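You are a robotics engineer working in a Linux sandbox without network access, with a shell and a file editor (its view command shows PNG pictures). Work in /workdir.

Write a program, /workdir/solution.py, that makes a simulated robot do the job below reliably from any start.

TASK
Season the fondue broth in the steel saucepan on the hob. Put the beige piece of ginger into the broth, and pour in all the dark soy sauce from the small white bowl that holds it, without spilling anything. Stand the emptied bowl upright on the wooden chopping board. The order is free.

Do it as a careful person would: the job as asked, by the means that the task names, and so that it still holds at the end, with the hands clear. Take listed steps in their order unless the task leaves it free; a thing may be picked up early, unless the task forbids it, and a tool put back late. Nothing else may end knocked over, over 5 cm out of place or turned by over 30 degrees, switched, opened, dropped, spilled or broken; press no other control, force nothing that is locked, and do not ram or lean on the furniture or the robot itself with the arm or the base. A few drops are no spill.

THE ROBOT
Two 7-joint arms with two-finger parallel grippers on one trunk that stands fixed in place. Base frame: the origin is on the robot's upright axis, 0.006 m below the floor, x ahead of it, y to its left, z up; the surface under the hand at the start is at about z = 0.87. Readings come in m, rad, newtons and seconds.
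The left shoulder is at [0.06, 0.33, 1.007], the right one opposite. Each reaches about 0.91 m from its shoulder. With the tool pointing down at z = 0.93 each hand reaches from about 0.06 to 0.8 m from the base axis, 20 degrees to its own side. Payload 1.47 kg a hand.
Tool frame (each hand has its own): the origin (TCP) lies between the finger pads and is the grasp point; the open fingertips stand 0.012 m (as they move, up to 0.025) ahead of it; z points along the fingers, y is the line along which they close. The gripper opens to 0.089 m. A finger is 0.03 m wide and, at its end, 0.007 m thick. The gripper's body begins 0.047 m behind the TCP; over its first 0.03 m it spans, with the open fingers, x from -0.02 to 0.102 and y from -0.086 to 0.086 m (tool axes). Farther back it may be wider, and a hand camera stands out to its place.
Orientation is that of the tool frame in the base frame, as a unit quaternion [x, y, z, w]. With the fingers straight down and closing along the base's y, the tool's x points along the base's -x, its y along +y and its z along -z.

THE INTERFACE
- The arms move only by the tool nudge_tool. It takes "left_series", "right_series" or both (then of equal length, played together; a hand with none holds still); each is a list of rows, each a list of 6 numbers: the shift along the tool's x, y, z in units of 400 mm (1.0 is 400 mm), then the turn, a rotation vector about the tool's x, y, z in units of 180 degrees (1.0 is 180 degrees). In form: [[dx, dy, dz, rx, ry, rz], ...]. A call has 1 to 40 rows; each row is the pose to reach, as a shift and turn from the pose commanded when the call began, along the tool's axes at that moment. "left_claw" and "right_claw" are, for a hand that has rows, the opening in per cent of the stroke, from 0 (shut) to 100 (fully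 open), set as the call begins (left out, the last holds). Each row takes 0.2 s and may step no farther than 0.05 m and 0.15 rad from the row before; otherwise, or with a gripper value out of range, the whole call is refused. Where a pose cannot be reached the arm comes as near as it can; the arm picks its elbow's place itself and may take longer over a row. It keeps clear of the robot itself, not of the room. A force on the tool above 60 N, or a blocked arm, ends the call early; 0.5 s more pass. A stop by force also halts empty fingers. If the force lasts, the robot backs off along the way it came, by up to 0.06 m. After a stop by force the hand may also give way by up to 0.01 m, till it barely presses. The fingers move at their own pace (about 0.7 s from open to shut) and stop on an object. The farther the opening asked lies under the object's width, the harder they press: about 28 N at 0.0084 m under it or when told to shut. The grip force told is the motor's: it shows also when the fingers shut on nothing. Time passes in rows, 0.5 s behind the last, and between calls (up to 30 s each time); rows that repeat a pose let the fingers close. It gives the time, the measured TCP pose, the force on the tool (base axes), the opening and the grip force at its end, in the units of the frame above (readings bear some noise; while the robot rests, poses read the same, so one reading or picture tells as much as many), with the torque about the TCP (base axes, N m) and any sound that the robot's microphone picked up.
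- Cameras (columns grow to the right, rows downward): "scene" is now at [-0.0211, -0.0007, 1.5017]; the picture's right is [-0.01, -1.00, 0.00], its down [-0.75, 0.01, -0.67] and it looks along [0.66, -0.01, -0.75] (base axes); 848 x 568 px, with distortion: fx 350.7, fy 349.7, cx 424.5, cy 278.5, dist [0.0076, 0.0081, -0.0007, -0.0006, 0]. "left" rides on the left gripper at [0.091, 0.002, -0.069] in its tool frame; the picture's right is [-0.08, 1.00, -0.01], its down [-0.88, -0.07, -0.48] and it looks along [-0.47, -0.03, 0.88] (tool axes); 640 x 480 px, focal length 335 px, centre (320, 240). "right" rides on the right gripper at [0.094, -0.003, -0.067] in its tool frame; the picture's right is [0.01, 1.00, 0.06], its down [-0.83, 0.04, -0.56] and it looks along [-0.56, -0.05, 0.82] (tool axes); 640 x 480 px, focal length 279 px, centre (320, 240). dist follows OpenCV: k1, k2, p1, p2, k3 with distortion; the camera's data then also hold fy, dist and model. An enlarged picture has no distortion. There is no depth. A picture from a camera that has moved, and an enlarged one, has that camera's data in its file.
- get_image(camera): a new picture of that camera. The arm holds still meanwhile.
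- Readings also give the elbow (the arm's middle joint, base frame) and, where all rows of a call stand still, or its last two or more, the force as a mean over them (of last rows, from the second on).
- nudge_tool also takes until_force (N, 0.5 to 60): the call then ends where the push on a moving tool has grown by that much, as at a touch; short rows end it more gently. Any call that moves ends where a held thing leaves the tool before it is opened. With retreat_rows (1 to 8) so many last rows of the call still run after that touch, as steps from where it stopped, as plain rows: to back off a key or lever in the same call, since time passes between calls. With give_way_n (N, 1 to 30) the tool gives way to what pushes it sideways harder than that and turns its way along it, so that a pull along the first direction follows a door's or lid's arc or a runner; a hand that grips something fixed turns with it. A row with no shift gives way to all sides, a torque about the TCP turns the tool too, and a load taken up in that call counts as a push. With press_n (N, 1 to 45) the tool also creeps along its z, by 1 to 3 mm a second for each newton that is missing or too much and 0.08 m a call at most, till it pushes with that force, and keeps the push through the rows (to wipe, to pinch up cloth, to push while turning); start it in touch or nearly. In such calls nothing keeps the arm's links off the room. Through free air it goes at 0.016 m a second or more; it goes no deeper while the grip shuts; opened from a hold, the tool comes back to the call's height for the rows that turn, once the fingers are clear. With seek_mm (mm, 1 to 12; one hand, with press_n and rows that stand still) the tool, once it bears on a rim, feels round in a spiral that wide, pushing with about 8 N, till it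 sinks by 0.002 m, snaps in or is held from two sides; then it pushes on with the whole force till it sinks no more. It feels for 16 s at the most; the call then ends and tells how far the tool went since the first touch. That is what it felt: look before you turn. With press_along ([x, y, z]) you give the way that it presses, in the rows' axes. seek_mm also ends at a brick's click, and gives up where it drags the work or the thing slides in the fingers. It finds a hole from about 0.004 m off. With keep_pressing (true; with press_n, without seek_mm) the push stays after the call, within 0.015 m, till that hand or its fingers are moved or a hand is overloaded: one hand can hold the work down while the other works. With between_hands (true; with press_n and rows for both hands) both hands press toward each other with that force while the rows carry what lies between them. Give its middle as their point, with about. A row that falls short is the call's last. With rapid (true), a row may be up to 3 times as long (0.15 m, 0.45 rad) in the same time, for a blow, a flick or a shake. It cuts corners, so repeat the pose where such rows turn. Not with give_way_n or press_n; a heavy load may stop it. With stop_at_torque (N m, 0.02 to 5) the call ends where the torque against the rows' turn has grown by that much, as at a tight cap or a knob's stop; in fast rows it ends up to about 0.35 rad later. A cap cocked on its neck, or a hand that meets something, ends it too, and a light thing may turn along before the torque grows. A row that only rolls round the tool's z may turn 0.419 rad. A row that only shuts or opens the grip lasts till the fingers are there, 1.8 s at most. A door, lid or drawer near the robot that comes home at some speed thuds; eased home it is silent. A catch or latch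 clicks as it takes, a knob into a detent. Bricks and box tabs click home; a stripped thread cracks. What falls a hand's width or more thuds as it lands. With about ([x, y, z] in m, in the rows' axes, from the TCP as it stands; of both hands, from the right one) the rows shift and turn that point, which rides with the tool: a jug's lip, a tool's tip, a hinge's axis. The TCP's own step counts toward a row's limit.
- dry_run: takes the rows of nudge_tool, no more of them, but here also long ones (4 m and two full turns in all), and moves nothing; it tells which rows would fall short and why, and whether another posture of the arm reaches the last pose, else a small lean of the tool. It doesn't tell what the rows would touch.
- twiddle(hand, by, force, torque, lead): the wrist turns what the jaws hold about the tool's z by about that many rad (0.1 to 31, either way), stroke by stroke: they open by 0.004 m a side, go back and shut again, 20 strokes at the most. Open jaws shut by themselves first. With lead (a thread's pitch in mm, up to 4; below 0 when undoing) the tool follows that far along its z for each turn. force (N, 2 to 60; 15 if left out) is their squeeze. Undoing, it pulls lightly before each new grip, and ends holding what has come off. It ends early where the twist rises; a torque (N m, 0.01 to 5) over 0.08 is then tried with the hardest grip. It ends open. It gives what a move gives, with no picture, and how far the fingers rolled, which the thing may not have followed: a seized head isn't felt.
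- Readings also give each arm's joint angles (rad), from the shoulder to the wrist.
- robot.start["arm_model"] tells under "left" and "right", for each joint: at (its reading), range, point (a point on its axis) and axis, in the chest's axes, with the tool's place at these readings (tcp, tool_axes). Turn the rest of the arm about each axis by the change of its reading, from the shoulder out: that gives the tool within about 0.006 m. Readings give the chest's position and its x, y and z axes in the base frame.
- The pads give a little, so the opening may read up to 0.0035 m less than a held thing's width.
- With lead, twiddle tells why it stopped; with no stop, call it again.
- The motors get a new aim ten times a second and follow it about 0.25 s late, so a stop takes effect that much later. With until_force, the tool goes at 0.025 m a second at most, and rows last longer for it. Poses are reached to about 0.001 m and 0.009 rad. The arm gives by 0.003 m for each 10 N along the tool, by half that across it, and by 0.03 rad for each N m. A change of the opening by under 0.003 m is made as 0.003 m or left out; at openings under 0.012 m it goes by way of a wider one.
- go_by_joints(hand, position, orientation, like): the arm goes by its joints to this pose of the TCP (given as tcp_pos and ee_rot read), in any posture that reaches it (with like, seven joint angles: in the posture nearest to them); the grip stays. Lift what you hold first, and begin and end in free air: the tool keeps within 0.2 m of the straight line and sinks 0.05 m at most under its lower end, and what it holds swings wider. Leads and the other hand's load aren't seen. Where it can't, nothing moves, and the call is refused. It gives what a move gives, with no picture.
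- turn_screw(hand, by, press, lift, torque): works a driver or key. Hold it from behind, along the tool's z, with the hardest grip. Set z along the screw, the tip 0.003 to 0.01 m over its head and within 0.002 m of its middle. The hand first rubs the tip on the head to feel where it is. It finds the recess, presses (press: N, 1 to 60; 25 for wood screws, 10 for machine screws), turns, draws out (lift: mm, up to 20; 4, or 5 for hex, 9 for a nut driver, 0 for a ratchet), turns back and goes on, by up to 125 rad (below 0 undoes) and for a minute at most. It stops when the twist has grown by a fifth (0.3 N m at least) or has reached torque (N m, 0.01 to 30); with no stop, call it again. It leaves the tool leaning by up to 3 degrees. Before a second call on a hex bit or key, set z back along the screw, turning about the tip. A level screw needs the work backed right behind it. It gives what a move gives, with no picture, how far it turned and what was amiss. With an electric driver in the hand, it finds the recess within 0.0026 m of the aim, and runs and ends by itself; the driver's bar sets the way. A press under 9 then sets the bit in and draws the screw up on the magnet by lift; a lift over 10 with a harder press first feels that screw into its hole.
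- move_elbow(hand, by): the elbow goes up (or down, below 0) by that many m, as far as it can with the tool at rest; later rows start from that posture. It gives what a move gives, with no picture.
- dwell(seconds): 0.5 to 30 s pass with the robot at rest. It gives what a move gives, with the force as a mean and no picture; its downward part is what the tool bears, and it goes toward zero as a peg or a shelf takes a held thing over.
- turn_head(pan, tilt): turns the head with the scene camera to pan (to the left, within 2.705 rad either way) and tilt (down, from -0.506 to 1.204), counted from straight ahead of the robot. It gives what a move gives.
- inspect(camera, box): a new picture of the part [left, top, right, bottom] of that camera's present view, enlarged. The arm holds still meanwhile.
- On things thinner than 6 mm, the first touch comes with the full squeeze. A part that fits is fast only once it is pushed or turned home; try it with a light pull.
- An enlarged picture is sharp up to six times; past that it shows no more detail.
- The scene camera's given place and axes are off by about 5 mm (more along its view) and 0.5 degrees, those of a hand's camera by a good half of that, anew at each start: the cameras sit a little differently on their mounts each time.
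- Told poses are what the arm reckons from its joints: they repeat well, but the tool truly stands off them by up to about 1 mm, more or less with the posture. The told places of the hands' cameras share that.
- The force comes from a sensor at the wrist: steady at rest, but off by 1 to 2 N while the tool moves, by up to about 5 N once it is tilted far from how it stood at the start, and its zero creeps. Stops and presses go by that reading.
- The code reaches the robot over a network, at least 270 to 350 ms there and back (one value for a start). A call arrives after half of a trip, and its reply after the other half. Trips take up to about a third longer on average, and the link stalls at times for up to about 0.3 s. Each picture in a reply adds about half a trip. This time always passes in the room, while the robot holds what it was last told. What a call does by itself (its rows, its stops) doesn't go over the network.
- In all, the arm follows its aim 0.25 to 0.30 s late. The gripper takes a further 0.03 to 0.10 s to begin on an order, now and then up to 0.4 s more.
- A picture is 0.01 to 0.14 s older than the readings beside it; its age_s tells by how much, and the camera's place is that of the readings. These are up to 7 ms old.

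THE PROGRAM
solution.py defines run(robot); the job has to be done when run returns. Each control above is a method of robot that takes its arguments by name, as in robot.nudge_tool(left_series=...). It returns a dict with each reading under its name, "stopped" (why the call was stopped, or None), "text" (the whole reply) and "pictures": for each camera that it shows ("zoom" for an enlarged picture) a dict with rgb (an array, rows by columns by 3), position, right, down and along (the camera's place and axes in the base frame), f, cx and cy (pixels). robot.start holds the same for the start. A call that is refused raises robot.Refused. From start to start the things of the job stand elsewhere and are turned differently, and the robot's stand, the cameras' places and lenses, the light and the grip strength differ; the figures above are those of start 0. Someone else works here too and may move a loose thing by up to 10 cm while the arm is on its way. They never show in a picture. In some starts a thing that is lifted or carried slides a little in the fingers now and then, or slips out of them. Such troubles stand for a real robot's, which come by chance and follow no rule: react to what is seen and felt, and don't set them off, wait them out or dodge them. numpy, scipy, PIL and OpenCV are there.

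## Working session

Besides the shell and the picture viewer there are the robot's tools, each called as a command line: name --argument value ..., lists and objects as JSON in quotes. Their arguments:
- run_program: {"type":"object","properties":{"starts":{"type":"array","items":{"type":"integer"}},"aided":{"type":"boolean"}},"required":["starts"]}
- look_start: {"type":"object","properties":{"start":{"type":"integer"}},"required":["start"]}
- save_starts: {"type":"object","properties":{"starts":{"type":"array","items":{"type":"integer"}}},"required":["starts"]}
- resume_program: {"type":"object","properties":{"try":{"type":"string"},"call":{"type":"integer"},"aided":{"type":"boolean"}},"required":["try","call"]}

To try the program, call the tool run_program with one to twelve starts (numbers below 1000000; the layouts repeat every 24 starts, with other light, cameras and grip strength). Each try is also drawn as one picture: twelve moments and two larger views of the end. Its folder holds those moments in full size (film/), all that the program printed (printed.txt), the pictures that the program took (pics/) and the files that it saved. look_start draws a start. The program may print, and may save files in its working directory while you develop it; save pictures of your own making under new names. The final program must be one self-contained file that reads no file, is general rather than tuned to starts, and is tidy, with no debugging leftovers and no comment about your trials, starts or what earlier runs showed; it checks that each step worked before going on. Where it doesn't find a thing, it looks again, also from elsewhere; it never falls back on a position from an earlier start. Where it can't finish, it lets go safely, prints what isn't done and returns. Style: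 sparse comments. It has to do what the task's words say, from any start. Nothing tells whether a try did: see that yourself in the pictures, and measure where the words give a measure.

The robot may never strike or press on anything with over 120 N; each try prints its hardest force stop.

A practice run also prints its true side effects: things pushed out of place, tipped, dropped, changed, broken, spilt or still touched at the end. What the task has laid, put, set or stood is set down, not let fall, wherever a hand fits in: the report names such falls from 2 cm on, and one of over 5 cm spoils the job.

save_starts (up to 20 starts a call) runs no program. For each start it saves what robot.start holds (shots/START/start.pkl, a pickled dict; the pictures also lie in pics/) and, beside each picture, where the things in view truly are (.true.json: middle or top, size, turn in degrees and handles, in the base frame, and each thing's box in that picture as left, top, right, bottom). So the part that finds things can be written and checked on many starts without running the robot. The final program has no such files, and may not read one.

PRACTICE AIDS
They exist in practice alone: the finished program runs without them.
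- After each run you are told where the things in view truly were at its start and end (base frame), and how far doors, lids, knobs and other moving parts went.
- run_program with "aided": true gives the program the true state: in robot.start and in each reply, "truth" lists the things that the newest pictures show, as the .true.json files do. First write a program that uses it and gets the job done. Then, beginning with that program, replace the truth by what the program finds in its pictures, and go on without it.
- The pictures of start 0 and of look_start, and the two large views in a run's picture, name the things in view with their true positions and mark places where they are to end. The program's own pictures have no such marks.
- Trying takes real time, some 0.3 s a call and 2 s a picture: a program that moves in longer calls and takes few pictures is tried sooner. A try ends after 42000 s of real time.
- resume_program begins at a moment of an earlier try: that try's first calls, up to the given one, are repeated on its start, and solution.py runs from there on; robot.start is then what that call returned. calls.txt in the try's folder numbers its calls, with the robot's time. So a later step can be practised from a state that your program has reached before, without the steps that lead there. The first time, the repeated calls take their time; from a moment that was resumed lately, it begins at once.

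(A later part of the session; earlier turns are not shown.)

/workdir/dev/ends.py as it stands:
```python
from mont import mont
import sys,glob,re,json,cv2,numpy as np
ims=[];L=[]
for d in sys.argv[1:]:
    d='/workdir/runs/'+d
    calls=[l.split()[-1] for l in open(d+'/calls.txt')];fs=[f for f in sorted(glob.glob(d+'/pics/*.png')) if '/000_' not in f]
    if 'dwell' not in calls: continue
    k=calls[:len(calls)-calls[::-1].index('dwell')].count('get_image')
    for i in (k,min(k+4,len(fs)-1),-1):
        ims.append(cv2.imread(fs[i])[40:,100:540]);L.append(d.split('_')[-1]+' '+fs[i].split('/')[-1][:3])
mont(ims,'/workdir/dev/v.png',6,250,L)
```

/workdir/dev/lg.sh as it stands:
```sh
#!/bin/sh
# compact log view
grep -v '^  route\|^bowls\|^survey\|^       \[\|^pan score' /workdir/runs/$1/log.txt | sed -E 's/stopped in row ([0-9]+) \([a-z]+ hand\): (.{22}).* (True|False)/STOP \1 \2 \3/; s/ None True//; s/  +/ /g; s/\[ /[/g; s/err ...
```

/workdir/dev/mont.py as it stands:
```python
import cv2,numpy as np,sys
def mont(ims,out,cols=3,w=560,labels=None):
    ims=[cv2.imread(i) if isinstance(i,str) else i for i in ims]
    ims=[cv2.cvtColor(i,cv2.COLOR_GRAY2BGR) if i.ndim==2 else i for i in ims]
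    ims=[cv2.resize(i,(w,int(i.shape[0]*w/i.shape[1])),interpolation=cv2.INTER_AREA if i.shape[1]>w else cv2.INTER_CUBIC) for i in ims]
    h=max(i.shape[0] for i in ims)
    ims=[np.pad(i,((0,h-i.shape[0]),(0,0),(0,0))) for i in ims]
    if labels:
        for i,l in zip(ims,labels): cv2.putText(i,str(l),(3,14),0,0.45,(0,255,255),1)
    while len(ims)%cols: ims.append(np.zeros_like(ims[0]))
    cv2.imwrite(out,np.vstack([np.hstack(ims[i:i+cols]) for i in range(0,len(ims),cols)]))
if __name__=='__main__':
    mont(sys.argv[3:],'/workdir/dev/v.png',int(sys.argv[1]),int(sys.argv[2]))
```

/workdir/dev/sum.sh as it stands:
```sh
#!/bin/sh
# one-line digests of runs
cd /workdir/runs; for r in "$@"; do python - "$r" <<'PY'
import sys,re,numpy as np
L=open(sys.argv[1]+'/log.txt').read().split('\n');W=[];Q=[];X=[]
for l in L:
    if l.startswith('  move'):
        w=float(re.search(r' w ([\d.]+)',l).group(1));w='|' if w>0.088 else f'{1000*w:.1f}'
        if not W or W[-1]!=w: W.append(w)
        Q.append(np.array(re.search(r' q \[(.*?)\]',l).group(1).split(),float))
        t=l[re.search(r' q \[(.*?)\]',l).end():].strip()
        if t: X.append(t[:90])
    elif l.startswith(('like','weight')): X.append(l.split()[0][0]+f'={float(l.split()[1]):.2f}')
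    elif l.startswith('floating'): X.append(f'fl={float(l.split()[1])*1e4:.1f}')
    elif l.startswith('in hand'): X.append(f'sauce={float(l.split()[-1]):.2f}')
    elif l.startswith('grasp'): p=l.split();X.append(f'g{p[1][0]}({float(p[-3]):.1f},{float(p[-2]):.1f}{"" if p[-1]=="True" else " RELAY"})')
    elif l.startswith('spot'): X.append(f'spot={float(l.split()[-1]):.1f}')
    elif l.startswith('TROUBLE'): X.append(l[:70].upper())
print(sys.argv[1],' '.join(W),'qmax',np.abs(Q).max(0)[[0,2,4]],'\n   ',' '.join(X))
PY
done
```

run_program --starts '[103,98,102,99,116,117,118,113,107,96]'

```text
start 103: the program ran to its end; ended at 254 s after 100 calls; force stops 0; side effects: none; picture: runs/015_start103/film.png
truly, at the start (base frame, m): ginger piece middle [0.547, -0.334, 0.871], turned 99.0 degrees; saucepan middle [0.591, 0.23, 0.893], turned 111.0 degrees; small sauce bowl middle [0.715, -0.175, 0.877], turned -95.0 degrees; chopping board top [0.644, -0.274, 0.86], turned -95.0 degrees; four zone key middle [0.332, 0.1, 0.844], slid to -0.0 (shut 0.0, open 0.001); three zone key middle [0.334, 0.14, 0.844], slid to -0.0 (shut 0.0, open 0.001); two zone key middle [0.335, 0.18, 0.844], slid to -0.0 (shut 0.0, open 0.001); one zone key middle [0.337, 0.22, 0.844], slid to -0.0 (shut 0.0, open 0.001); tea towel middle [0.358, -0.244, 0.842], its own corners [[0.245, -0.383, 0.841], [0.249, -0.383, 0.842], [0.249, -0.376, 0.844], [0.249, -0.372, 0.846]], 26% lying open
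truly, at the end (base frame, m): ginger piece middle [0.614, 0.142, 0.9], turned -164.0 degrees; saucepan middle [0.591, 0.23, 0.893], turned 111.0 degrees; small sauce bowl middle [0.713, -0.162, 0.877], turned -65.0 degrees; chopping board top [0.644, -0.274, 0.86], turned -95.0 degrees; power key middle [0.344, 0.361, 0.844], slid to -0.0 (shut 0.0, open 0.001); minus key middle [0.342, 0.321, 0.844], slid to -0.0 (shut 0.0, open 0.001)
truly, parts that move: four zone key slides from 0 (shut) to 1 (open) mm: -0 at the start, -0 to -0 on the way, -0 at the end; three zone key slides from 0 (shut) to 1 (open) mm: -0 at the start, -0 to -0 on the way, -0 at the end; two zone key slides from 0 (shut) to 1 (open) mm: -0 at the start, -0 to -0 on the way, -0 at the end; one zone key slides from 0 (shut) to 1 (open) mm: -0 at the start, -0 to -0 on the way, -0 at the end; power key slides from 0 (shut) to 1 (open) mm: -0 at the start, -0 to -0 on the way, -0 at the end; minus key slides from 0 (shut) to 1 (open) mm: -0 at the start, -0 to -0 on the way, -0 at the end; spring onion leaf turns from -70 (shut) to 70 (open) degrees: 0 at the start, 0 to 0 on the way, 0 at the end; spring onion leaf turns from -70 (shut) to 70 (open) degrees: 0 at the start, 0 to 0 on the way, 0 at the end
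Done: pour in the soy sauce
Done: stand the bowl on the board
Done: put the ginger into the broth

start 98: the program ran to its end; ended at 261 s after 100 calls; force stops 0; side effects: none; picture: runs/015_start98/film.png
truly, at the start (base frame, m): ginger piece middle [0.636, -0.221, 0.867], turned -98.0 degrees; saucepan middle [0.504, 0.048, 0.89], turned 170.0 degrees; small sauce bowl middle [0.737, -0.166, 0.874], turned -90.0 degrees; chopping board top [0.632, -0.307, 0.857], turned -98.0 degrees; two zone key middle [0.292, 0.113, 0.841], slid to -0.0 (shut 0.0, open 0.001); three zone key middle [0.291, 0.073, 0.841], slid to -0.0 (shut 0.0, open 0.001); one zone key middle [0.294, 0.153, 0.841], slid to -0.0 (shut 0.0, open 0.001); four zone key middle [0.29, 0.033, 0.841], slid to -0.0 (shut 0.0, open 0.001); tea towel middle [0.323, -0.312, 0.839], its own corners [[0.212, -0.454, 0.837], [0.217, -0.454, 0.839], [0.216, -0.447, 0.84], [0.216, -0.443, 0.842]], 26% lying open; plus key middle [0.295, 0.215, 0.841], slid to -0.0 (shut 0.0, open 0.001); minus key middle [0.296, 0.255, 0.841], slid to -0.0 (shut 0.0, open 0.001); power key middle [0.297, 0.295, 0.841], slid to -0.0 (shut 0.0, open 0.001); spring onion middle [0.53, -0.222, 0.864], turned -98.0 degrees
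truly, at the end (base frame, m): ginger piece middle [0.593, 0.024, 0.896], turned -129.0 degrees; saucepan middle [0.504, 0.048, 0.89], turned 170.0 degrees; small sauce bowl middle [0.725, -0.174, 0.874], turned -91.0 degrees; chopping board top [0.632, -0.307, 0.857], turned -98.0 degrees; ladle middle [0.42, 0.484, 0.88], turned 0.0 degrees
truly, parts that move: two zone key slides from 0 (shut) to 1 (open) mm: -0 at the start, -0 to -0 on the way, -0 at the end; three zone key slides from 0 (shut) to 1 (open) mm: -0 at the start, -0 to -0 on the way, -0 at the end; one zone key slides from 0 (shut) to 1 (open) mm: -0 at the start, -0 to -0 on the way, -0 at the end; four zone key slides from 0 (shut) to 1 (open) mm: -0 at the start, -0 to -0 on the way, -0 at the end; plus key slides from 0 (shut) to 1 (open) mm: -0 at the start, -0 to -0 on the way, -0 at the end; minus key slides from 0 (shut) to 1 (open) mm: -0 at the start, -0 to -0 on the way, -0 at the end; power key slides from 0 (shut) to 1 (open) mm: -0 at the start, -0 to -0 on the way, -0 at the end; spring onion leaf turns from -70 (shut) to 70 (open) degrees: -0 at the start, -0 to -0 on the way, -0 at the end
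Done: pour in the soy sauce
Done: stand the bowl on the board
Done: put the ginger into the broth

start 102: the program ran to its end; ended at 380 s after 166 calls; force stops 0; side effects: none; picture: runs/015_start102/film.png
truly, at the start (base frame, m): ginger piece middle [0.596, -0.191, 0.867], turned 74.0 degrees; saucepan middle [0.602, 0.35, 0.89], turned 97.0 degrees; small sauce bowl middle [0.747, 0.025, 0.874], turned -94.0 degrees; chopping board top [0.686, -0.131, 0.857], turned -78.0 degrees; tea towel middle [0.396, -0.15, 0.839], its own corners [[0.303, -0.303, 0.837], [0.308, -0.302, 0.839], [0.306, -0.296, 0.84], [0.306, -0.292, 0.842]], 26% lying open; spring onion middle [0.563, -0.086, 0.865], turned -78.0 degrees; spring onion middle [0.603, -0.096, 0.865], turned -78.0 degrees; lid middle [0.426, 0.352, 0.929], turned -14.0 degrees; teaspoon middle [0.605, 0.011, 0.864], turned 2.0 degrees; four zone key middle [0.315, 0.18, 0.841], slid to -0.0 (shut 0.0, open 0.001); three zone key middle [0.312, 0.222, 0.841], slid to -0.0 (shut 0.0, open 0.001); spring onion leaf middle [0.641, -0.185, 0.861], turned to 0.0 degrees (shut -70.0, open 70.0)
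truly, at the end (base frame, m): ginger piece middle [0.614, 0.264, 0.896], turned -153.0 degrees; saucepan middle [0.602, 0.35, 0.89], turned 97.0 degrees; small sauce bowl middle [0.726, 0.007, 0.874], turned -98.0 degrees; chopping board top [0.686, -0.131, 0.857], turned -78.0 degrees; lid middle [0.426, 0.352, 0.929], turned -14.0 degrees; curry jar middle [0.426, 0.352, 0.888], turned -14.0 degrees; minus key middle [0.295, 0.411, 0.841], slid to -0.0 (shut 0.0, open 0.001); power key middle [0.291, 0.452, 0.841], slid to -0.0 (shut 0.0, open 0.001); plus key middle [0.298, 0.369, 0.841], slid to -0.0 (shut 0.0, open 0.001)
truly, parts that move: four zone key slides from 0 (shut) to 1 (open) mm: -0 at the start, -0 to -0 on the way, -0 at the end; three zone key slides from 0 (shut) to 1 (open) mm: -0 at the start, -0 to -0 on the way, -0 at the end; spring onion leaf turns from -70 (shut) to 70 (open) degrees: 0 at the start, 0 to 0 on the way, -0 at the end; minus key slides from 0 (shut) to 1 (open) mm: -0 at the start, -0 to -0 on the way, -0 at the end; power key slides from 0 (shut) to 1 (open) mm: -0 at the start, -0 to -0 on the way, -0 at the end; plus key slides from 0 (shut) to 1 (open) mm: -0 at the start, -0 to -0 on the way, -0 at the end; spring onion leaf turns from -70 (shut) to 70 (open) degrees: -0 at the start, -0 to -0 on the way, -0 at the end; spring onion leaf turns from -70 (shut) to 70 (open) degrees: 0 at the start, 0 to 0 on the way, 0 at the end
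A step failed: the ginger slipped out
A step failed: the ginger isn't where it was expected
A step failed: stopped in row 12 (right hand): the force on the tool changed by as much as was asked; the commanded pose now lies on the row's line, as far along as the tool got
Done: pour in the soy sauce
Done: stand the bowl on the board
Done: put the ginger into the broth

start 99: the program ran to its end; ended at 246 s after 101 calls; force stops 0; side effects: none; picture: runs/015_start99/film.png
truly, at the start (base frame, m): ginger piece middle [0.727, -0.052, 0.883], turned -81.0 degrees; saucepan middle [0.556, 0.197, 0.906], turned 119.0 degrees; small sauce bowl middle [0.731, -0.123, 0.889], turned -85.0 degrees; chopping board top [0.677, -0.236, 0.872], turned -85.0 degrees; four zone key middle [0.311, 0.122, 0.856], slid to -0.0 (shut 0.0, open 0.001); three zone key middle [0.312, 0.165, 0.856], slid to -0.0 (shut 0.0, open 0.001); two zone key middle [0.312, 0.209, 0.856], slid to -0.0 (shut 0.0, open 0.001); one zone key middle [0.313, 0.252, 0.856], slid to -0.0 (shut 0.0, open 0.001); plus key middle [0.314, 0.319, 0.856], slid to -0.0 (shut 0.0, open 0.001); tea towel middle [0.362, -0.224, 0.853], its own corners [[0.251, -0.372, 0.852], [0.256, -0.371, 0.854], [0.255, -0.364, 0.855], [0.255, -0.36, 0.857]], 26% lying open
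truly, at the end (base frame, m): ginger piece middle [0.596, 0.119, 0.913], turned -37.0 degrees; saucepan middle [0.556, 0.197, 0.906], turned 119.0 degrees; small sauce bowl middle [0.667, -0.166, 0.889], turned -27.0 degrees; chopping board top [0.677, -0.236, 0.872], turned -85.0 degrees; power key middle [0.315, 0.406, 0.856], slid to -0.0 (shut 0.0, open 0.001); minus key middle [0.314, 0.362, 0.856], slid to -0.0 (shut 0.0, open 0.001); plus key middle [0.314, 0.319, 0.856], slid to -0.0 (shut 0.0, open 0.001)
truly, parts that move: four zone key slides from 0 (shut) to 1 (open) mm: -0 at the start, -0 to -0 on the way, -0 at the end; three zone key slides from 0 (shut) to 1 (open) mm: -0 at the start, -0 to -0 on the way, -0 at the end; two zone key slides from 0 (shut) to 1 (open) mm: -0 at the start, -0 to -0 on the way, -0 at the end; one zone key slides from 0 (shut) to 1 (open) mm: -0 at the start, -0 to -0 on the way, -0 at the end; plus key slides from 0 (shut) to 1 (open) mm: -0 at the start, -0 to -0 on the way, -0 at the end; power key slides from 0 (shut) to 1 (open) mm: -0 at the start, -0 to -0 on the way, -0 at the end; minus key slides from 0 (shut) to 1 (open) mm: -0 at the start, -0 to -0 on the way, -0 at the end; spring onion leaf turns from -70 (shut) to 70 (open) degrees: 0 at the start, 0 to 0 on the way, 0 at the end
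Done: pour in the soy sauce
Done: stand the bowl on the board
Done: put the ginger into the broth

start 116: the program ran to its end; ended at 250 s after 99 calls; force stops 0; side effects: none; picture: runs/015_start116/film.png
truly, at the start (base frame, m): ginger piece middle [0.642, -0.136, 0.894], turned -82.0 degrees; saucepan middle [0.608, 0.275, 0.918], turned 73.0 degrees; small sauce bowl middle [0.73, -0.046, 0.901], turned -76.0 degrees; chopping board top [0.664, -0.222, 0.883], turned -82.0 degrees; three zone key middle [0.272, 0.163, 0.867], slid to -0.0 (shut 0.0, open 0.001); four zone key middle [0.275, 0.122, 0.867], slid to -0.0 (shut 0.0, open 0.001); two zone key middle [0.27, 0.205, 0.867], slid to -0.0 (shut 0.0, open 0.001); one zone key middle [0.267, 0.247, 0.867], slid to -0.0 (shut 0.0, open 0.001); plus key middle [0.263, 0.31, 0.867], slid to -0.0 (shut 0.0, open 0.001); tea towel middle [0.341, -0.232, 0.865], its own corners [[0.24, -0.39, 0.863], [0.245, -0.389, 0.865], [0.244, -0.382, 0.866], [0.243, -0.377, 0.868]], 26% lying open; minus key middle [0.26, 0.352, 0.867], slid to -0.0 (shut 0.0, open 0.001); spring onion middle [0.537, -0.167, 0.891], turned -82.0 degrees; power key middle [0.258, 0.394, 0.867], slid to -0.0 (shut 0.0, open 0.001); spring onion middle [0.58, -0.181, 0.891], turned -82.0 degrees
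truly, at the end (base frame, m): ginger piece middle [0.579, 0.179, 0.924], turned 27.0 degrees; saucepan middle [0.608, 0.275, 0.918], turned 73.0 degrees; small sauce bowl middle [0.724, -0.061, 0.901], turned -77.0 degrees; chopping board top [0.664, -0.222, 0.883], turned -82.0 degrees; power key middle [0.258, 0.394, 0.867], slid to -0.0 (shut 0.0, open 0.001); minus key middle [0.26, 0.352, 0.867], slid to -0.0 (shut 0.0, open 0.001); plus key middle [0.263, 0.31, 0.867], slid to -0.0 (shut 0.0, open 0.001); lemongrass stalk middle [0.482, -0.468, 0.866], turned 50.0 degrees; ladle middle [0.367, 0.601, 0.906], turned 6.0 degrees
truly, parts that move: three zone key slides from 0 (shut) to 1 (open) mm: -0 at the start, -0 to -0 on the way, -0 at the end; four zone key slides from 0 (shut) to 1 (open) mm: -0 at the start, -0 to -0 on the way, -0 at the end; two zone key slides from 0 (shut) to 1 (open) mm: -0 at the start, -0 to -0 on the way, -0 at the end; one zone key slides from 0 (shut) to 1 (open) mm: -0 at the start, -0 to -0 on the way, -0 at the end; plus key slides from 0 (shut) to 1 (open) mm: -0 at the start, -0 to -0 on the way, -0 at the end; minus key slides from 0 (shut) to 1 (open) mm: -0 at the start, -0 to -0 on the way, -0 at the end; power key slides from 0 (shut) to 1 (open) mm: -0 at the start, -0 to -0 on the way, -0 at the end; spring onion leaf turns from -70 (shut) to 70 (open) degrees: 0 at the start, 0 to 0 on the way, 0 at the end
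Done: pour in the soy sauce
Done: stand the bowl on the board
Done: put the ginger into the broth

start 117: the program ran to its end; ended at 239 s after 99 calls; force stops 0; side effects: none; picture: runs/015_start117/film.png
truly, at the start (base frame, m): ginger piece middle [0.637, -0.188, 0.858], turned -93.0 degrees; saucepan middle [0.608, 0.147, 0.881], turned 81.0 degrees; small sauce bowl middle [0.744, -0.122, 0.865], turned -58.0 degrees; chopping board top [0.641, -0.274, 0.848], turned -93.0 degrees; three zone key middle [0.312, 0.093, 0.832], slid to -0.0 (shut 0.0, open 0.001); two zone key middle [0.312, 0.133, 0.832], slid to -0.0 (shut 0.0, open 0.001); four zone key middle [0.313, 0.053, 0.832], slid to -0.0 (shut 0.0, open 0.001); one zone key middle [0.311, 0.173, 0.832], slid to -0.0 (shut 0.0, open 0.001)
truly, at the end (base frame, m): ginger piece middle [0.597, 0.061, 0.887], turned 21.0 degrees; saucepan middle [0.608, 0.147, 0.881], turned 81.0 degrees; small sauce bowl middle [0.721, -0.132, 0.865], turned -59.0 degrees; chopping board top [0.641, -0.274, 0.848], turned -93.0 degrees
truly, parts that move: three zone key slides from 0 (shut) to 1 (open) mm: -0 at the start, -0 to -0 on the way, -0 at the end; two zone key slides from 0 (shut) to 1 (open) mm: -0 at the start, -0 to -0 on the way, -0 at the end; four zone key slides from 0 (shut) to 1 (open) mm: -0 at the start, -0 to -0 on the way, -0 at the end; one zone key slides from 0 (shut) to 1 (open) mm: -0 at the start, -0 to -0 on the way, -0 at the end; spring onion leaf turns from -70 (shut) to 70 (open) degrees: -0 at the start, -0 to -0 on the way, -0 at the end; spring onion leaf turns from -70 (shut) to 70 (open) degrees: -0 at the start, -0 to -0 on the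 way, -0 at the end; spring onion leaf turns from -70 (shut) to 70 (open) degrees: -0 at the start, -0 to -0 on the way, -0 at the end; stock box lid turns from 0 (shut) to 150 (open) degrees: -0 at the start, -0 to -0 on the way, -0 at the end
Done: pour in the soy sauce
Done: stand the bowl on the board
Done: put the ginger into the broth

start 118: the program ran to its end; ended at 250 s after 99 calls; force stops 0; side effects: none; picture: runs/015_start118/film.png
truly, at the start (base frame, m): ginger piece middle [0.655, -0.263, 0.893], turned -97.0 degrees; saucepan middle [0.534, 0.006, 0.916], turned 178.0 degrees; small sauce bowl middle [0.729, -0.252, 0.899], turned -97.0 degrees; chopping board top [0.653, -0.351, 0.882], turned -97.0 degrees; pepper mill middle [0.552, 0.227, 0.946], turned 42.0 degrees; lid middle [0.334, -0.556, 1.067], turned 134.0 degrees; three zone key middle [0.323, 0.061, 0.866], slid to -0.0 (shut 0.0, open 0.001); four zone key middle [0.317, 0.018, 0.866], slid to -0.0 (shut 0.0, open 0.001); two zone key middle [0.328, 0.104, 0.866], slid to -0.0 (shut 0.0, open 0.001); tea towel middle [0.33, -0.329, 0.863], its own corners [[0.204, -0.462, 0.862], [0.209, -0.462, 0.864], [0.209, -0.455, 0.865], [0.209, -0.451, 0.867]], 26% lying open; one zone key middle [0.333, 0.147, 0.866], slid to -0.0 (shut 0.0, open 0.001); spring onion middle [0.548, -0.265, 0.89], turned -97.0 degrees; plus key middle [0.341, 0.213, 0.866], slid to -0.0 (shut 0.0, open 0.001)
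truly, at the end (base frame, m): ginger piece middle [0.633, 0.0, 0.922], turned -156.0 degrees; saucepan middle [0.534, 0.006, 0.916], turned 178.0 degrees; small sauce bowl middle [0.744, -0.219, 0.899], turned -34.0 degrees; chopping board top [0.653, -0.351, 0.882], turned -97.0 degrees; lid middle [0.334, -0.556, 1.067], turned 134.0 degrees; washing-up liquid bottle middle [0.334, -0.556, 0.966], turned 134.0 degrees; tea towel middle [0.33, -0.329, 0.863], its own corners [[0.204, -0.462, 0.862], [0.209, -0.462, 0.864], [0.209, -0.455, 0.865], [0.209, -0.451, 0.867]], 26% lying open; power key middle [0.352, 0.299, 0.866], slid to -0.0 (shut 0.0, open 0.001); minus key middle [0.346, 0.256, 0.866], slid to -0.0 (shut 0.0, open 0.001)
truly, parts that move: three zone key slides from 0 (shut) to 1 (open) mm: -0 at the start, -0 to -0 on the way, -0 at the end; four zone key slides from 0 (shut) to 1 (open) mm: -0 at the start, -0 to -0 on the way, -0 at the end; two zone key slides from 0 (shut) to 1 (open) mm: -0 at the start, -0 to -0 on the way, -0 at the end; one zone key slides from 0 (shut) to 1 (open) mm: -0 at the start, -0 to -0 on the way, -0 at the end; plus key slides from 0 (shut) to 1 (open) mm: -0 at the start, -0 to -0 on the way, -0 at the end; minus key slides from 0 (shut) to 1 (open) mm: -0 at the start, -0 to -0 on the way, -0 at the end; power key slides from 0 (shut) to 1 (open) mm: -0 at the start, -0 to -0 on the way, -0 at the end; spring onion leaf turns from -70 (shut) to 70 (open) degrees: 0 at the start, 0 to 0 on the way, 0 at the end
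Done: pour in the soy sauce
Done: stand the bowl on the board
Done: put the ginger into the broth

start 113: the program ran to its end; ended at 256 s after 98 calls; force stops 0; side effects: none; picture: runs/015_start113/film.png
truly, at the start (base frame, m): ginger piece middle [0.665, 0.094, 0.887], turned 87.0 degrees; saucepan middle [0.76, -0.217, 0.91], turned -9.0 degrees; small sauce bowl middle [0.552, 0.02, 0.893], turned 141.0 degrees; chopping board top [0.66, 0.183, 0.876], turned 87.0 degrees
truly, at the end (base frame, m): ginger piece middle [0.668, -0.211, 0.916], turned 138.0 degrees; saucepan middle [0.76, -0.217, 0.91], turned -9.0 degrees; small sauce bowl middle [0.582, 0.041, 0.893], turned 152.0 degrees; chopping board top [0.66, 0.183, 0.876], turned 87.0 degrees
truly, parts that move: spring onion leaf turns from -70 (shut) to 70 (open) degrees: -0 at the start, -0 to -0 on the way, -0 at the end; spring onion leaf turns from -70 (shut) to 70 (open) degrees: -0 at the start, -0 to -0 on the way, -0 at the end; spring onion leaf turns from -70 (shut) to 70 (open) degrees: -0 at the start, -0 to -0 on the way, -0 at the end; spring onion leaf turns from -70 (shut) to 70 (open) degrees: -0 at the start, -0 to -0 on the way, -0 at the end; spring onion leaf turns from -70 (shut) to 70 (open) degrees: -0 at the start, -0 to -0 on the way, -0 at the end; spring onion leaf turns from -70 (shut) to 70 (open) degrees: 0 at the start, 0 to 0 on the way, 0 at the end; stock box lid turns from 0 (shut) to 150 (open) degrees: -0 at the start, -0 to -0 on the way, -0 at the end; spring onion leaf turns from -70 (shut) to 70 (open) degrees: -0 at the start, -0 to -0 on the way, -0 at the end
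Done: pour in the soy sauce
Done: stand the bowl on the board
Done: put the ginger into the broth

start 107: the program ran to its end; ended at 244 s after 99 calls; force stops 0; side effects: none; picture: runs/015_start107/film.png
truly, at the start (base frame, m): ginger piece middle [0.557, -0.342, 0.889], turned -134.0 degrees; saucepan middle [0.562, 0.202, 0.912], turned 112.0 degrees; small sauce bowl middle [0.729, -0.098, 0.895], turned 106.0 degrees; chopping board top [0.642, -0.241, 0.878], turned -93.0 degrees; four zone key middle [0.296, 0.114, 0.861], slid to -0.0 (shut 0.0, open 0.001); three zone key middle [0.296, 0.156, 0.861], slid to -0.0 (shut 0.0, open 0.001); two zone key middle [0.296, 0.197, 0.861], slid to -0.0 (shut 0.0, open 0.001); one zone key middle [0.296, 0.239, 0.861], slid to -0.0 (shut 0.0, open 0.001)
truly, at the end (base frame, m): ginger piece middle [0.61, 0.123, 0.918], turned -163.0 degrees; saucepan middle [0.562, 0.202, 0.912], turned 112.0 degrees; small sauce bowl middle [0.721, -0.109, 0.895], turned 98.0 degrees; chopping board top [0.642, -0.241, 0.878], turned -93.0 degrees; power key middle [0.297, 0.385, 0.861], slid to -0.0 (shut 0.0, open 0.001); minus key middle [0.297, 0.344, 0.861], slid to -0.0 (shut 0.0, open 0.001); plus key middle [0.297, 0.302, 0.861], slid to -0.0 (shut 0.0, open 0.001); ladle middle [0.42, 0.581, 0.9], turned 2.0 degrees
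truly, parts that move: four zone key slides from 0 (shut) to 1 (open) mm: -0 at the start, -0 to -0 on the way, -0 at the end; three zone key slides from 0 (shut) to 1 (open) mm: -0 at the start, -0 to -0 on the way, -0 at the end; two zone key slides from 0 (shut) to 1 (open) mm: -0 at the start, -0 to -0 on the way, -0 at the end; one zone key slides from 0 (shut) to 1 (open) mm: -0 at the start, -0 to -0 on the way, -0 at the end; plus key slides from 0 (shut) to 1 (open) mm: -0 at the start, -0 to -0 on the way, -0 at the end; power key slides from 0 (shut) to 1 (open) mm: -0 at the start, -0 to -0 on the way, -0 at the end; minus key slides from 0 (shut) to 1 (open) mm: -0 at the start, -0 to -0 on the way, -0 at the end; spring onion leaf turns from -70 (shut) to 70 (open) degrees: 0 at the start, 0 to 0 on the way, 0 at the end
Done: pour in the soy sauce
Done: stand the bowl on the board
Done: put the ginger into the broth

start 96: the program ran to its end; ended at 261 s after 100 calls; force stops 0; side effects: none; picture: runs/015_start96/film.png
truly, at the start (base frame, m): ginger piece middle [0.656, -0.291, 0.903], turned -75.0 degrees; saucepan middle [0.708, 0.252, 0.926], turned 85.0 degrees; small sauce bowl middle [0.796, -0.101, 0.909], turned -84.0 degrees; chopping board top [0.744, -0.216, 0.892], turned -84.0 degrees; lid middle [0.498, 0.292, 1.084], turned -92.0 degrees; washing-up liquid bottle middle [0.498, 0.292, 0.982], turned -92.0 degrees; four zone key middle [0.423, 0.156, 0.875], slid to -0.0 (shut 0.0, open 0.001); three zone key middle [0.426, 0.198, 0.875], slid to -0.0 (shut 0.0, open 0.001); tea towel middle [0.438, -0.202, 0.873], its own corners [[0.316, -0.343, 0.871], [0.32, -0.342, 0.873], [0.32, -0.335,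 0.874], [0.32, -0.331, 0.876]], 26% lying open; two zone key middle [0.43, 0.239, 0.875], slid to -0.0 (shut 0.0, open 0.001); one zone key middle [0.433, 0.28, 0.875], slid to -0.0 (shut 0.0, open 0.001)
truly, at the end (base frame, m): ginger piece middle [0.697, 0.162, 0.932], turned 22.0 degrees; saucepan middle [0.708, 0.252, 0.926], turned 85.0 degrees; small sauce bowl middle [0.795, -0.082, 0.909], turned -76.0 degrees; chopping board top [0.744, -0.216, 0.892], turned -84.0 degrees; lid middle [0.498, 0.292, 1.084], turned -92.0 degrees; washing-up liquid bottle middle [0.498, 0.292, 0.982], turned -92.0 degrees; power key middle [0.445, 0.427, 0.875], slid to -0.0 (shut 0.0, open 0.001); minus key middle [0.441, 0.385, 0.875], slid to -0.0 (shut 0.0, open 0.001); plus key middle [0.438, 0.344, 0.875], slid to -0.0 (shut 0.0, open 0.001); one zone key middle [0.433, 0.28, 0.875], slid to -0.0 (shut 0.0, open 0.001)
truly, parts that move: four zone key slides from 0 (shut) to 1 (open) mm: -0 at the start, -0 to -0 on the way, -0 at the end; three zone key slides from 0 (shut) to 1 (open) mm: -0 at the start, -0 to -0 on the way, -0 at the end; two zone key slides from 0 (shut) to 1 (open) mm: -0 at the start, -0 to -0 on the way, -0 at the end; one zone key slides from 0 (shut) to 1 (open) mm: -0 at the start, -0 to -0 on the way, -0 at the end; plus key slides from 0 (shut) to 1 (open) mm: -0 at the start, -0 to -0 on the way, -0 at the end; power key slides from 0 (shut) to 1 (open) mm: -0 at the start, -0 to -0 on the way, -0 at the end; minus key slides from 0 (shut) to 1 (open) mm: -0 at the start, -0 to -0 on the way, -0 at the end; spring onion leaf turns from -70 (shut) to 70 (open) degrees: 0 at the start, 0 to 0 on the way, 0 at the end
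Done: pour in the soy sauce
Done: stand the bowl on the board
Done: put the ginger into the broth
```

```bash
cd /workdir; cp solution.py old/v015.py; dev/sum.sh $(cd runs; ls -d 015_*); cd dev; python ends.py $(cd ../runs; ls -d 015_*); cd ..; dev/lg.sh 015_start102 | sed -n '/^gingers/,$p' | cut -c1-170
```

```text
015_start102 | 64.4 63.9 | 52.9 38.4 0.0 52.0 | 55.9 | 55.9 30.8 29.9 44.9 | qmax [1.  0.3 0.5] 
    gr(0.0,0.6) gr(0.0,0.6) w=0.90 sauce=0.00 spot=0.3 gr(0.3,0.1) gr(0.0,0.1) l=0.83 w=0.70 TROUBLE THE GINGER SLIPPED OUT gr(0.0,0.1) TROUBLE THE GINGER ISN'T WHERE IT WAS EXPECTED gr(0.0,0.1) gr(0.0,0.1) l=0.86 TROUBLE STOPPED IN ROW 12 (RIGHT HAND): THE FORCE ON THE TOOL CHANGED  gl(0.1,0.0) gr(0.3,0.1) l=0.95 w=0.60 fl=8.6
015_start103 | 64.7 64.4 63.6 | 56.8 36.4 50.8 51.2 | qmax [1.8 1.5 1.6] 
    gl(0.1,0.7) gl(0.0,0.7) w=0.90 sauce=0.00 spot=0.1 gr(0.0,0.0) gr(0.0,0.0) l=0.83 w=0.90 fl=8.5
015_start107 | 66.9 65.9 65.6 | 62.4 34.4 32.8 47.7 | qmax [1.3 0.7 0.9] 
    gr(0.0,0.4) gr(0.0,0.3) w=0.90 sauce=0.00 spot=0.2 gr(0.1,0.0) gr(0.0,0.0) l=0.90 w=0.70 fl=9.3
015_start113 | 66.0 | 60.8 33.2 48.4 | qmax [1.  0.4 0.6] 
    gl(0.0,0.5) gl(0.0,0.5) w=1.00 sauce=0.00 spot=0.4 gl(0.0,0.1) gl(0.0,0.1) l=0.92 w=0.00 fl=8.6
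015_start116 | 66.8 | 60.4 34.0 49.1 | qmax [1.1 0.4 0.6] 
    gr(0.0,0.3) gr(0.0,0.3) w=0.80 sauce=0.00 spot=0.5 gr(0.1,0.0) gr(0.0,0.0) l=0.81 w=0.10 fl=8.2
015_start117 | 63.1 | 56.6 33.8 48.3 | qmax [1.  0.6 0.4] 
    gr(0.1,0.4) gr(0.0,0.4) w=0.70 sauce=0.00 spot=0.5 gr(0.0,0.0) gr(0.0,0.0) l=0.77 w=0.40 fl=8.5
015_start118 | 65.9 | 56.8 30.4 45.6 | qmax [0.8 0.6 0.9] 
    gr(0.4,0.6) gr(0.3,0.5) w=0.70 sauce=0.00 spot=0.4 gr(0.0,0.0) gr(0.1,0.0) l=0.89 w=0.30 fl=7.3
015_start96 | 66.8 | 58.8 33.6 33.3 47.9 | qmax [0.5 0.5 0.3] 
    gl(0.3,0.6) gl(0.2,0.5) w=1.30 sauce=0.00 spot=0.1 gr(0.6,0.1) gr(0.3,0.1) l=0.92 w=0.30 fl=8.3
015_start98 | 64.7 | 56.8 29.6 43.9 | qmax [0.9 0.7 1.4] 
    gl(0.3,0.7) gl(0.3,0.7) w=1.00 sauce=0.00 spot=0.9 gr(0.1,0.2) gr(0.1,0.2) l=0.88 w=0.50 fl=7.1
015_start99 | 66.5 | 60.7 31.9 31.6 46.4 | qmax [1.  0.7 0.5] 
    gl(0.1,0.8) gr(0.2,0.4) w=1.10 sauce=0.00 spot=0.3 gl(0.3,0.0) gl(0.3,0.0) l=0.93 w=0.30 fl=8.3
gingers [(array([0.598, -0.19 , 0.871]), 1.65102868572705, 0.03123076211353304, 0.8554860835242136)]
grasp right [0.596 -0.192 0.885 -0.968 0. 0. ] 0.01650610868468899 0.09138000000087684 True
 R [0.596 -0.192 0.935 -0.968 0. 0. ] 18 e[-0.4 0.545 -0.686] w 0.0529 [0.0, -0.3, 0.5] 199.7 q [0.3 0.3 -0. 1.8 0. 1.1 1.2] 
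like 0.8273807069898163
 R [0.596 -0.192 0.885 -0.968 0. 0. ] 12 e[-0.4 -0.355 -0.186] w 0.0529 [0.2, -0.2, 0.1] 203.6 q [0.3 0.4 -0. 1.8 0. 1. 1.2] 
 R [0.596 -0.192 0.885 -0.968 0. 0. ] 4 e[0.8 -0.055 1.314] w 0.0384 [-0.2, -0.3, 2.6] 205.3 q [0.3 0.4 -0. 1.8 0. 1. 1.2] 
 R [0.596 -0.192 0.935 -0.968 0. 0. ] 8 e[-0.2 0.545 -0.786] w 0.0384 [-0.2, -0.2, -0.2] 207.8 q [0.3 0.3 -0. 1.7 0. 1.1 1.2] 
weight 0.7
 R [0.604 0.251 0.994 0.818 0.63 0. ] 28 e[-4.4 -227.839 -1.977] w 0.0 [-0.5, -0.1, -0.2] STOP 16 the held thing left th False 212.3 q [0.5 0.4 0.1 1.5 -0.3 1. 0.9] 
TROUBLE the ginger slipped out
 R [0.599 0.023 0.992 -0.102 0.305 0. ] 4 e[0.2 0.3 0.1] w 0.052 [-0.6, 0.0, -0.2] 214.0 q [0.5 0.4 0.1 1.5 -0.3 1. 0.9] 
 R [0.599 0.023 1.052 -0.102 0.305 0. ] 7 e[-0.4 0.2 0.2] w 0.052 [-0.3, 0.1, -0.1] 216.3 q [0.5 0.4 0.1 1.3 -0.3 1.2 0.8] 
grasp right [0.594 -0.194 0.885 -0.97 0. 0. ] 0.01742834911375031 0.09138000000087684 True
 R [0.555 -0.174 0.98 0.252 0.585 0. ] 9 e[-0.5 -0.478 -0.686] w 0.0888 [-1.0, 0.4, 0.2] 220.0 q [0.3 -0.2 -0. 2.4 -0.1 0.3 0.2] 
 R [0.568 -0.223 0.98 0.252 0.585 0. ] 5 e[0.7 -0.052 0.214] w 0.0888 [-1.0, 0.5, -0.2] 222.6 q [0.3 -0.2 -0.1 2.4 0. 0.3 -0.1] 
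 R [0.518 -0.21 0.98 0.252 0.585 0. ] 5 e[-0.0 -0.365 -0.186] w 0.0888 [-1.2, 0.2, -0.2] 225.0 q [0.3 -0.3 -0.1 2.6 -0.1 0.3 0. ] 
gingers []
TROUBLE the ginger isn't where it was expected
 R [0.34 -0.42 1.28 -0.3 0.42 0. ] 14 e[1.5 -1.1 0.7] w 0.0888 [-0.8, -0.2, -0.6] 230.7 q [0. -0.7 -0.1 1.9 -0.2 1.6 0.2] 
 L [0.231 0.365 1.328 0. 0.05 0. ] 9 e[-0.1 -0.264 0.738] w 0.0888 [-0.2, 0.1, 0.2] 233.3 q [0.2 -0.6 -0.1 1.4 -0.1 2.3 0. ] 
 L [0.281 0.32 1.328 0. 0.05 0. ] 5 e[0.2 -0.064 -0.862] w 0.0888 [-0.3, 0.2, -0.2] 235.6 q [0.2 -0.5 -0.1 1.3 -0.1 2.2 0.1] 
 L [0.331 0.365 1.328 0. 0.05 0. ] 5 e[-0.5 0.136 0.538] w 0.0888 [-0.1, 0.1, 0.0] 238.1 q [0.2 -0.3 -0.2 1.2 -0.1 2.2 -0. ] 
 L [0.41 0.32 1.303 0. 0.381 0. ] 6 e[0.2 -0.764 -0.516] w 0.0888 [-0.1, 0.3, -0.1] 240.7 q [0.2 -0.5 -0.1 1.6 -0.1 1.6 0.1] 
 L [0.48 0.365 1.293 0. 0.58 0. ] 6 e[0.3 0.736 -0.397] w 0.0888 [0.0, 0.2, -0.1] 243.2 q [0.2 -0.5 -0.2 1.8 -0.1 1.3 0. ] 
 L [0.53 0.32 1.293 0. 0.58 0. ] 5 e[0.1 -0.764 1.203] w 0.0888 [-0.2, 0.0, 0.1] 245.6 q [0.3 -0.3 -0.2 1.7 -0.1 1.2 0.1] 
 L [0.58 0.365 1.293 0. 0.58 0. ] 5 e[-0.1 1.136 -0.797] w 0.0888 [0.0, -0.2, -0.3] 247.9 q [0.2 -0.2 -0.3 1.5 -0. 1.2 -0. ] 
 L [0.63 0.32 1.293 0. 0.58 0. ] 5 e[-0.0 -0.464 0.303] w 0.0888 [-0.1, 0.3, -0.1] 250.2 q [0.3 0. -0.2 1.3 -0. 1.2 0. ] 
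 L [0.34 0.42 1.28 0.3 0.42 0. ] 11 e[0.2 0.5 -0.7] w 0.0888 [-0.1, 0.1, -0.2] 253.8 q [0.1 -0.7 -0.2 1.9 -0.2 1.6 0.2] 
 R [0.237 -0.358 1.329 0. 0.05 0. ] 9 e[0.6 0.4 -0.351] w 0.0888 [0.0, -0.1, 0.0] 256.5 q [0.1 -0.6 -0.1 1.4 -0.1 2.3 -0. ] 
 R [0.287 -0.313 1.329 0. 0.05 0. ] 5 e[-0.5 0.2 0.249] w 0.0888 [-0.2, -0.4, 0.2] 258.8 q [0.1 -0.4 -0. 1.3 -0. 2.2 0.1] 
 R [0.337 -0.358 1.329 0. 0.05 0. ] 5 e[0.2 -0.9 -0.351] w 0.0888 [-0.2, -0.2, -0.3] 261.2 q [0.1 -0.3 -0.1 1.2 -0. 2.2 -0. ] 
 R [0.415 -0.313 1.305 0. 0.381 0. ] 6 e[-0.3 0.9 -0.066] w 0.0888 [-0.7, 0.1, -0.5] 263.7 q [0.1 -0.5 -0. 1.6 -0. 1.6 0.1] 
 R [0.484 -0.358 1.296 0. 0.58 0. ] 6 e[0.1 -0.2 0.224] w 0.0888 [-1.2, 0.0, -0.4] 266.3 q [0.1 -0.5 -0.1 1.7 -0. 1.3 -0. ] 
 R [0.534 -0.313 1.296 0. 0.58 0. ] 5 e[-0.1 0.3 0.724] w 0.0888 [-1.0, -0.3, -0.5] 268.6 q [0.1 -0.3 -0. 1.6 -0.1 1.2 0.1] 
 R [0.584 -0.358 1.296 0. 0.58 0. ] 5 e[0.5 -0.4 -0.676] w 0.0888 [-1.0, 0.0, -0.7] 271.1 q [0.1 -0.1 -0.1 1.5 0. 1.2 -0.1] 
 R [0.634 -0.313 1.296 0. 0.58 0. ] 5 e[-0.0 0.3 0.524] w 0.0888 [-1.1, 0.0, -0.3] 273.4 q [0.1 0. -0.1 1.3 -0. 1.3 0. ] 
 R [0.34 -0.42 1.28 -0.3 0.42 0. ] 11 e[0. 0.6 -2. ] w 0.0888 [-0.7, -0.3, -0.4] 277.0 q [0. -0.7 -0.1 1.9 -0.2 1.6 0.2] 
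pan [0.615 0.259 0.932 0.087] 0.8124237696329752 [0.615 0.259 0.901 0.082]
grasp right [0.612 -0.014 0.886 1.043 0. 0. ] 0.009268421724112286 0.09138000000086832 True
 R [0.569 -0.008 0.977 0.519 0.585 0. ] 18 e[-0.6 -0.097 0.317] w 0.0888 [-1.0, 0.1, -0.1] 299.2 q [0.3 0.1 0.2 2.1 -0.2 0.3 0.2] 
 R [0.593 -0.051 0.977 0.519 0.585 0. ] 5 e[0.1 0.514 0.817] w 0.0888 [-0.8, 0.4, -0.4] 301.8 q [0.2 0.1 0.2 2.1 -0. 0.3 -0.1] 
 R [0.542 -0.052 0.977 0.519 0.585 0. ] 5 e[0.0 0.237 -0.083] w 0.0888 [-0.7, 0.3, -0.1] 304.4 q [0.3 -0. 0.3 2.3 -0. 0.3 0. ] 
gingers [(array([0.611, -0.013, 0.869]), 0.9916795829966479, 0.033534609690826556, 0.8549689652360043)]
grasp right [0.611 -0.013 0.885 1.046 0. 0. ] 0.008761834009891856 0.09138000000086832 True
 R [0.611 -0.013 0.935 1.046 0. 0. ] 13 e[-0.1 -0.119 -0.369] w 0.0559 [0.0, -0.2, 0.3] 310.9 q [0.3 0.6 0.3 1.3 -0.2 1.3 -0.4] 
like 0.8589565443290309
 R [0.611 -0.013 0.885 1.046 0. 0. ] 12 e[1.1 -0.019 4.431] w 0.0559 [-0.2, -0.5, 1.2] STOP 12 the force on the tool True 315.1 q [0.3 0.7 0.2 1.4 -0.2 1.1 -0.4] 
TROUBLE stopped in row 12 (right hand): the force on the tool changed by as much as was asked; the commanded pose now lies on the row's line, as far along as the tool got
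 R [0.612 -0.013 0.949 1.046 0. 0. ] 7 e[-1. 0.5 -0.1] w 0.0559 [0.0, 0.1, 0.0] 317.3 q [0.4 0.6 0.2 1.2 -0.2 1.3 -0.4] 
grasp left [0.611 -0.013 0.885 1.014 0. 0. ] 0.08964158577003932 0.006480000566618611 True
 R [0.34 -0.42 1.28 -0.3 0.42 0. ] 19 e[-1.8 0.2 -0.7] w 0.0559 [-0.9, 0.3, -0.8] 323.2 q [-0.1 -0.7 -0.1 1.9 -0.1 1.6 0.1] 
 L [0.593 0.034 0.973 -0.556 0.588 0. ] 18 e[0.5 -0.697 0.624] w 0.0888 [-0.3, 0.1, 0.0] 327.8 q [0.5 0.1 0. 2.1 0.1 0.3 -0.1] 
 L [0.567 -0.009 0.973 -0.556 0.588 0. ] 5 e[-0.1 0.862 0.224] w 0.0888 [-0.1, 0.0, -0.1] 330.4 q [0.6 0.1 0. 2.1 -0.1 0.3 0.1] 
 L [0.542 0.036 0.973 -0.556 0.588 0. ] 5 e[-0.4 -0.032 0.224] w 0.0888 [0.0, -0.1, -0.1] 333.1 q [0.5 0. 0. 2.3 0. 0.3 -0. ] 
gingers [(array([0.612, -0.013, 0.87 ]), 1.4119963652138487, 0.032662902602653865, 0.854658459073329)]
grasp right [0.608 -0.015 0.889 0.87 0.4 0. ] 0.26125491136038287 0.09138000000086832 True
 L [0.34 0.42 1.28 0.3 0.42 0. ] 17 e[2.2 1.1 -0.5] w 0.0888 [0.3, 0.2, 0.0] 340.4 q [0.2 -0.8 -0.2 1.9 -0.2 1.6 0.2] 
 R [0.608 -0.015 0.939 0.87 0.4 0. ] 19 e[-0.1 -0.837 -2.126] w 0.0559 [0.0, 0.4, 0.6] 345.4 q [0.3 0.3 0.2 1.8 0.1 0.6 -0.5] 
like 0.9477944411723954
 R [0.608 -0.015 0.889 0.87 0.4 0. ] 12 e[0.1 -0.337 -0.026] w 0.0559 [-0.2, 0.4, 0.2] 349.4 q [0.3 0.4 0.2 1.9 0.1 0.5 -0.5] 
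 R [0.608 -0.015 0.889 0.87 0.4 0. ] 4 e[0.3 0.063 2.674] w 0.0308 [-0.1, 0.2, 3.7] 351.1 q [0.3 0.4 0.2 1.9 0.1 0.5 -0.5] 
 R [0.608 -0.015 0.939 0.87 0.4 0. ] 8 e[-0.2 -0.237 -2.826] w 0.0308 [-0.4, 0.6, 0.0] 353.5 q [0.3 0.3 0.2 1.8 0.1 0.6 -0.5] 
weight 0.6
 R [0.606 0.25 0.997 0.815 0.63 0. ] 19 e[-0.0 0.331 -0.772] w 0.0299 [-0.6, 0.6, -0.2] 359.3 q [0.7 0.8 0.1 1.1 -0.2 0.6 0.1] 
pan [0.614 0.26 0.931 0.087] 0.7203601490367543 [0.614 0.26 0.9 0.082]
way 0.0913800000008733 [0.606 0.251 0.996 0.816 0.63 0. ] [0.606 0.251 0.938 0.816 0.63 0. ]
 R [0.606 0.251 0.996 0.816 0.63 0. ] 4 e[-0.0 -0.156 0.153] w 0.0299 [-0.4, 0.5, -0.1] 362.2 q [0.7 0.8 0.1 1.1 -0.2 0.6 0.1] 
 R [0.606 0.251 0.938 0.816 0.63 0. ] 13 e[0.1 0.544 -0.585] w 0.0299 [-0.6, 0.9, -0.1] 365.9 q [0.7 0.8 0.1 1.2 -0.2 0.5 0.1] 
 R [0.606 0.251 0.938 0.816 0.63 0. ] 4 e[0.1 -0.056 -0.085] w 0.0449 [-0.5, 0.8, 0.0] 367.6 q [0.7 0.8 0.1 1.2 -0.2 0.5 0.1] 
 R [0.606 0.251 0.996 0.816 0.63 0. ] 7 e[0.0 -0.556 0.353] w 0.0449 [-0.4, 1.0, -0.3] 369.8 q [0.7 0.8 0.2 1.1 -0.1 0.6 0.1] 
 R [0.606 0.251 0.996 0.816 0.63 0. ] 4 e[0.1 0.344 0.153] w 0.0883 [-0.6, 0.5, -0.1] 371.7 q [0.7 0.8 0.1 1.1 -0.2 0.6 0.1] 
 R [0.592 0.237 1.016 0.816 0.63 0. ] 4 e[0.2 -0.183 -0.247] w 0.0883 [-0.4, 0.6, -0.2] 374.2 q [0.7 0.7 0.2 1.2 -0.1 0.6 0.1] 
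floating 0.00086175
 R [0.34 -0.42 1.28 -0.3 0.42 0. ] 22 e[-2. 0.5 0.1] w 0.0883 [-0.2, 0.3, -1.0] 380.0 q [0.3 -0.8 -0.2 1.9 -0.3 1.7 0.3] 
```

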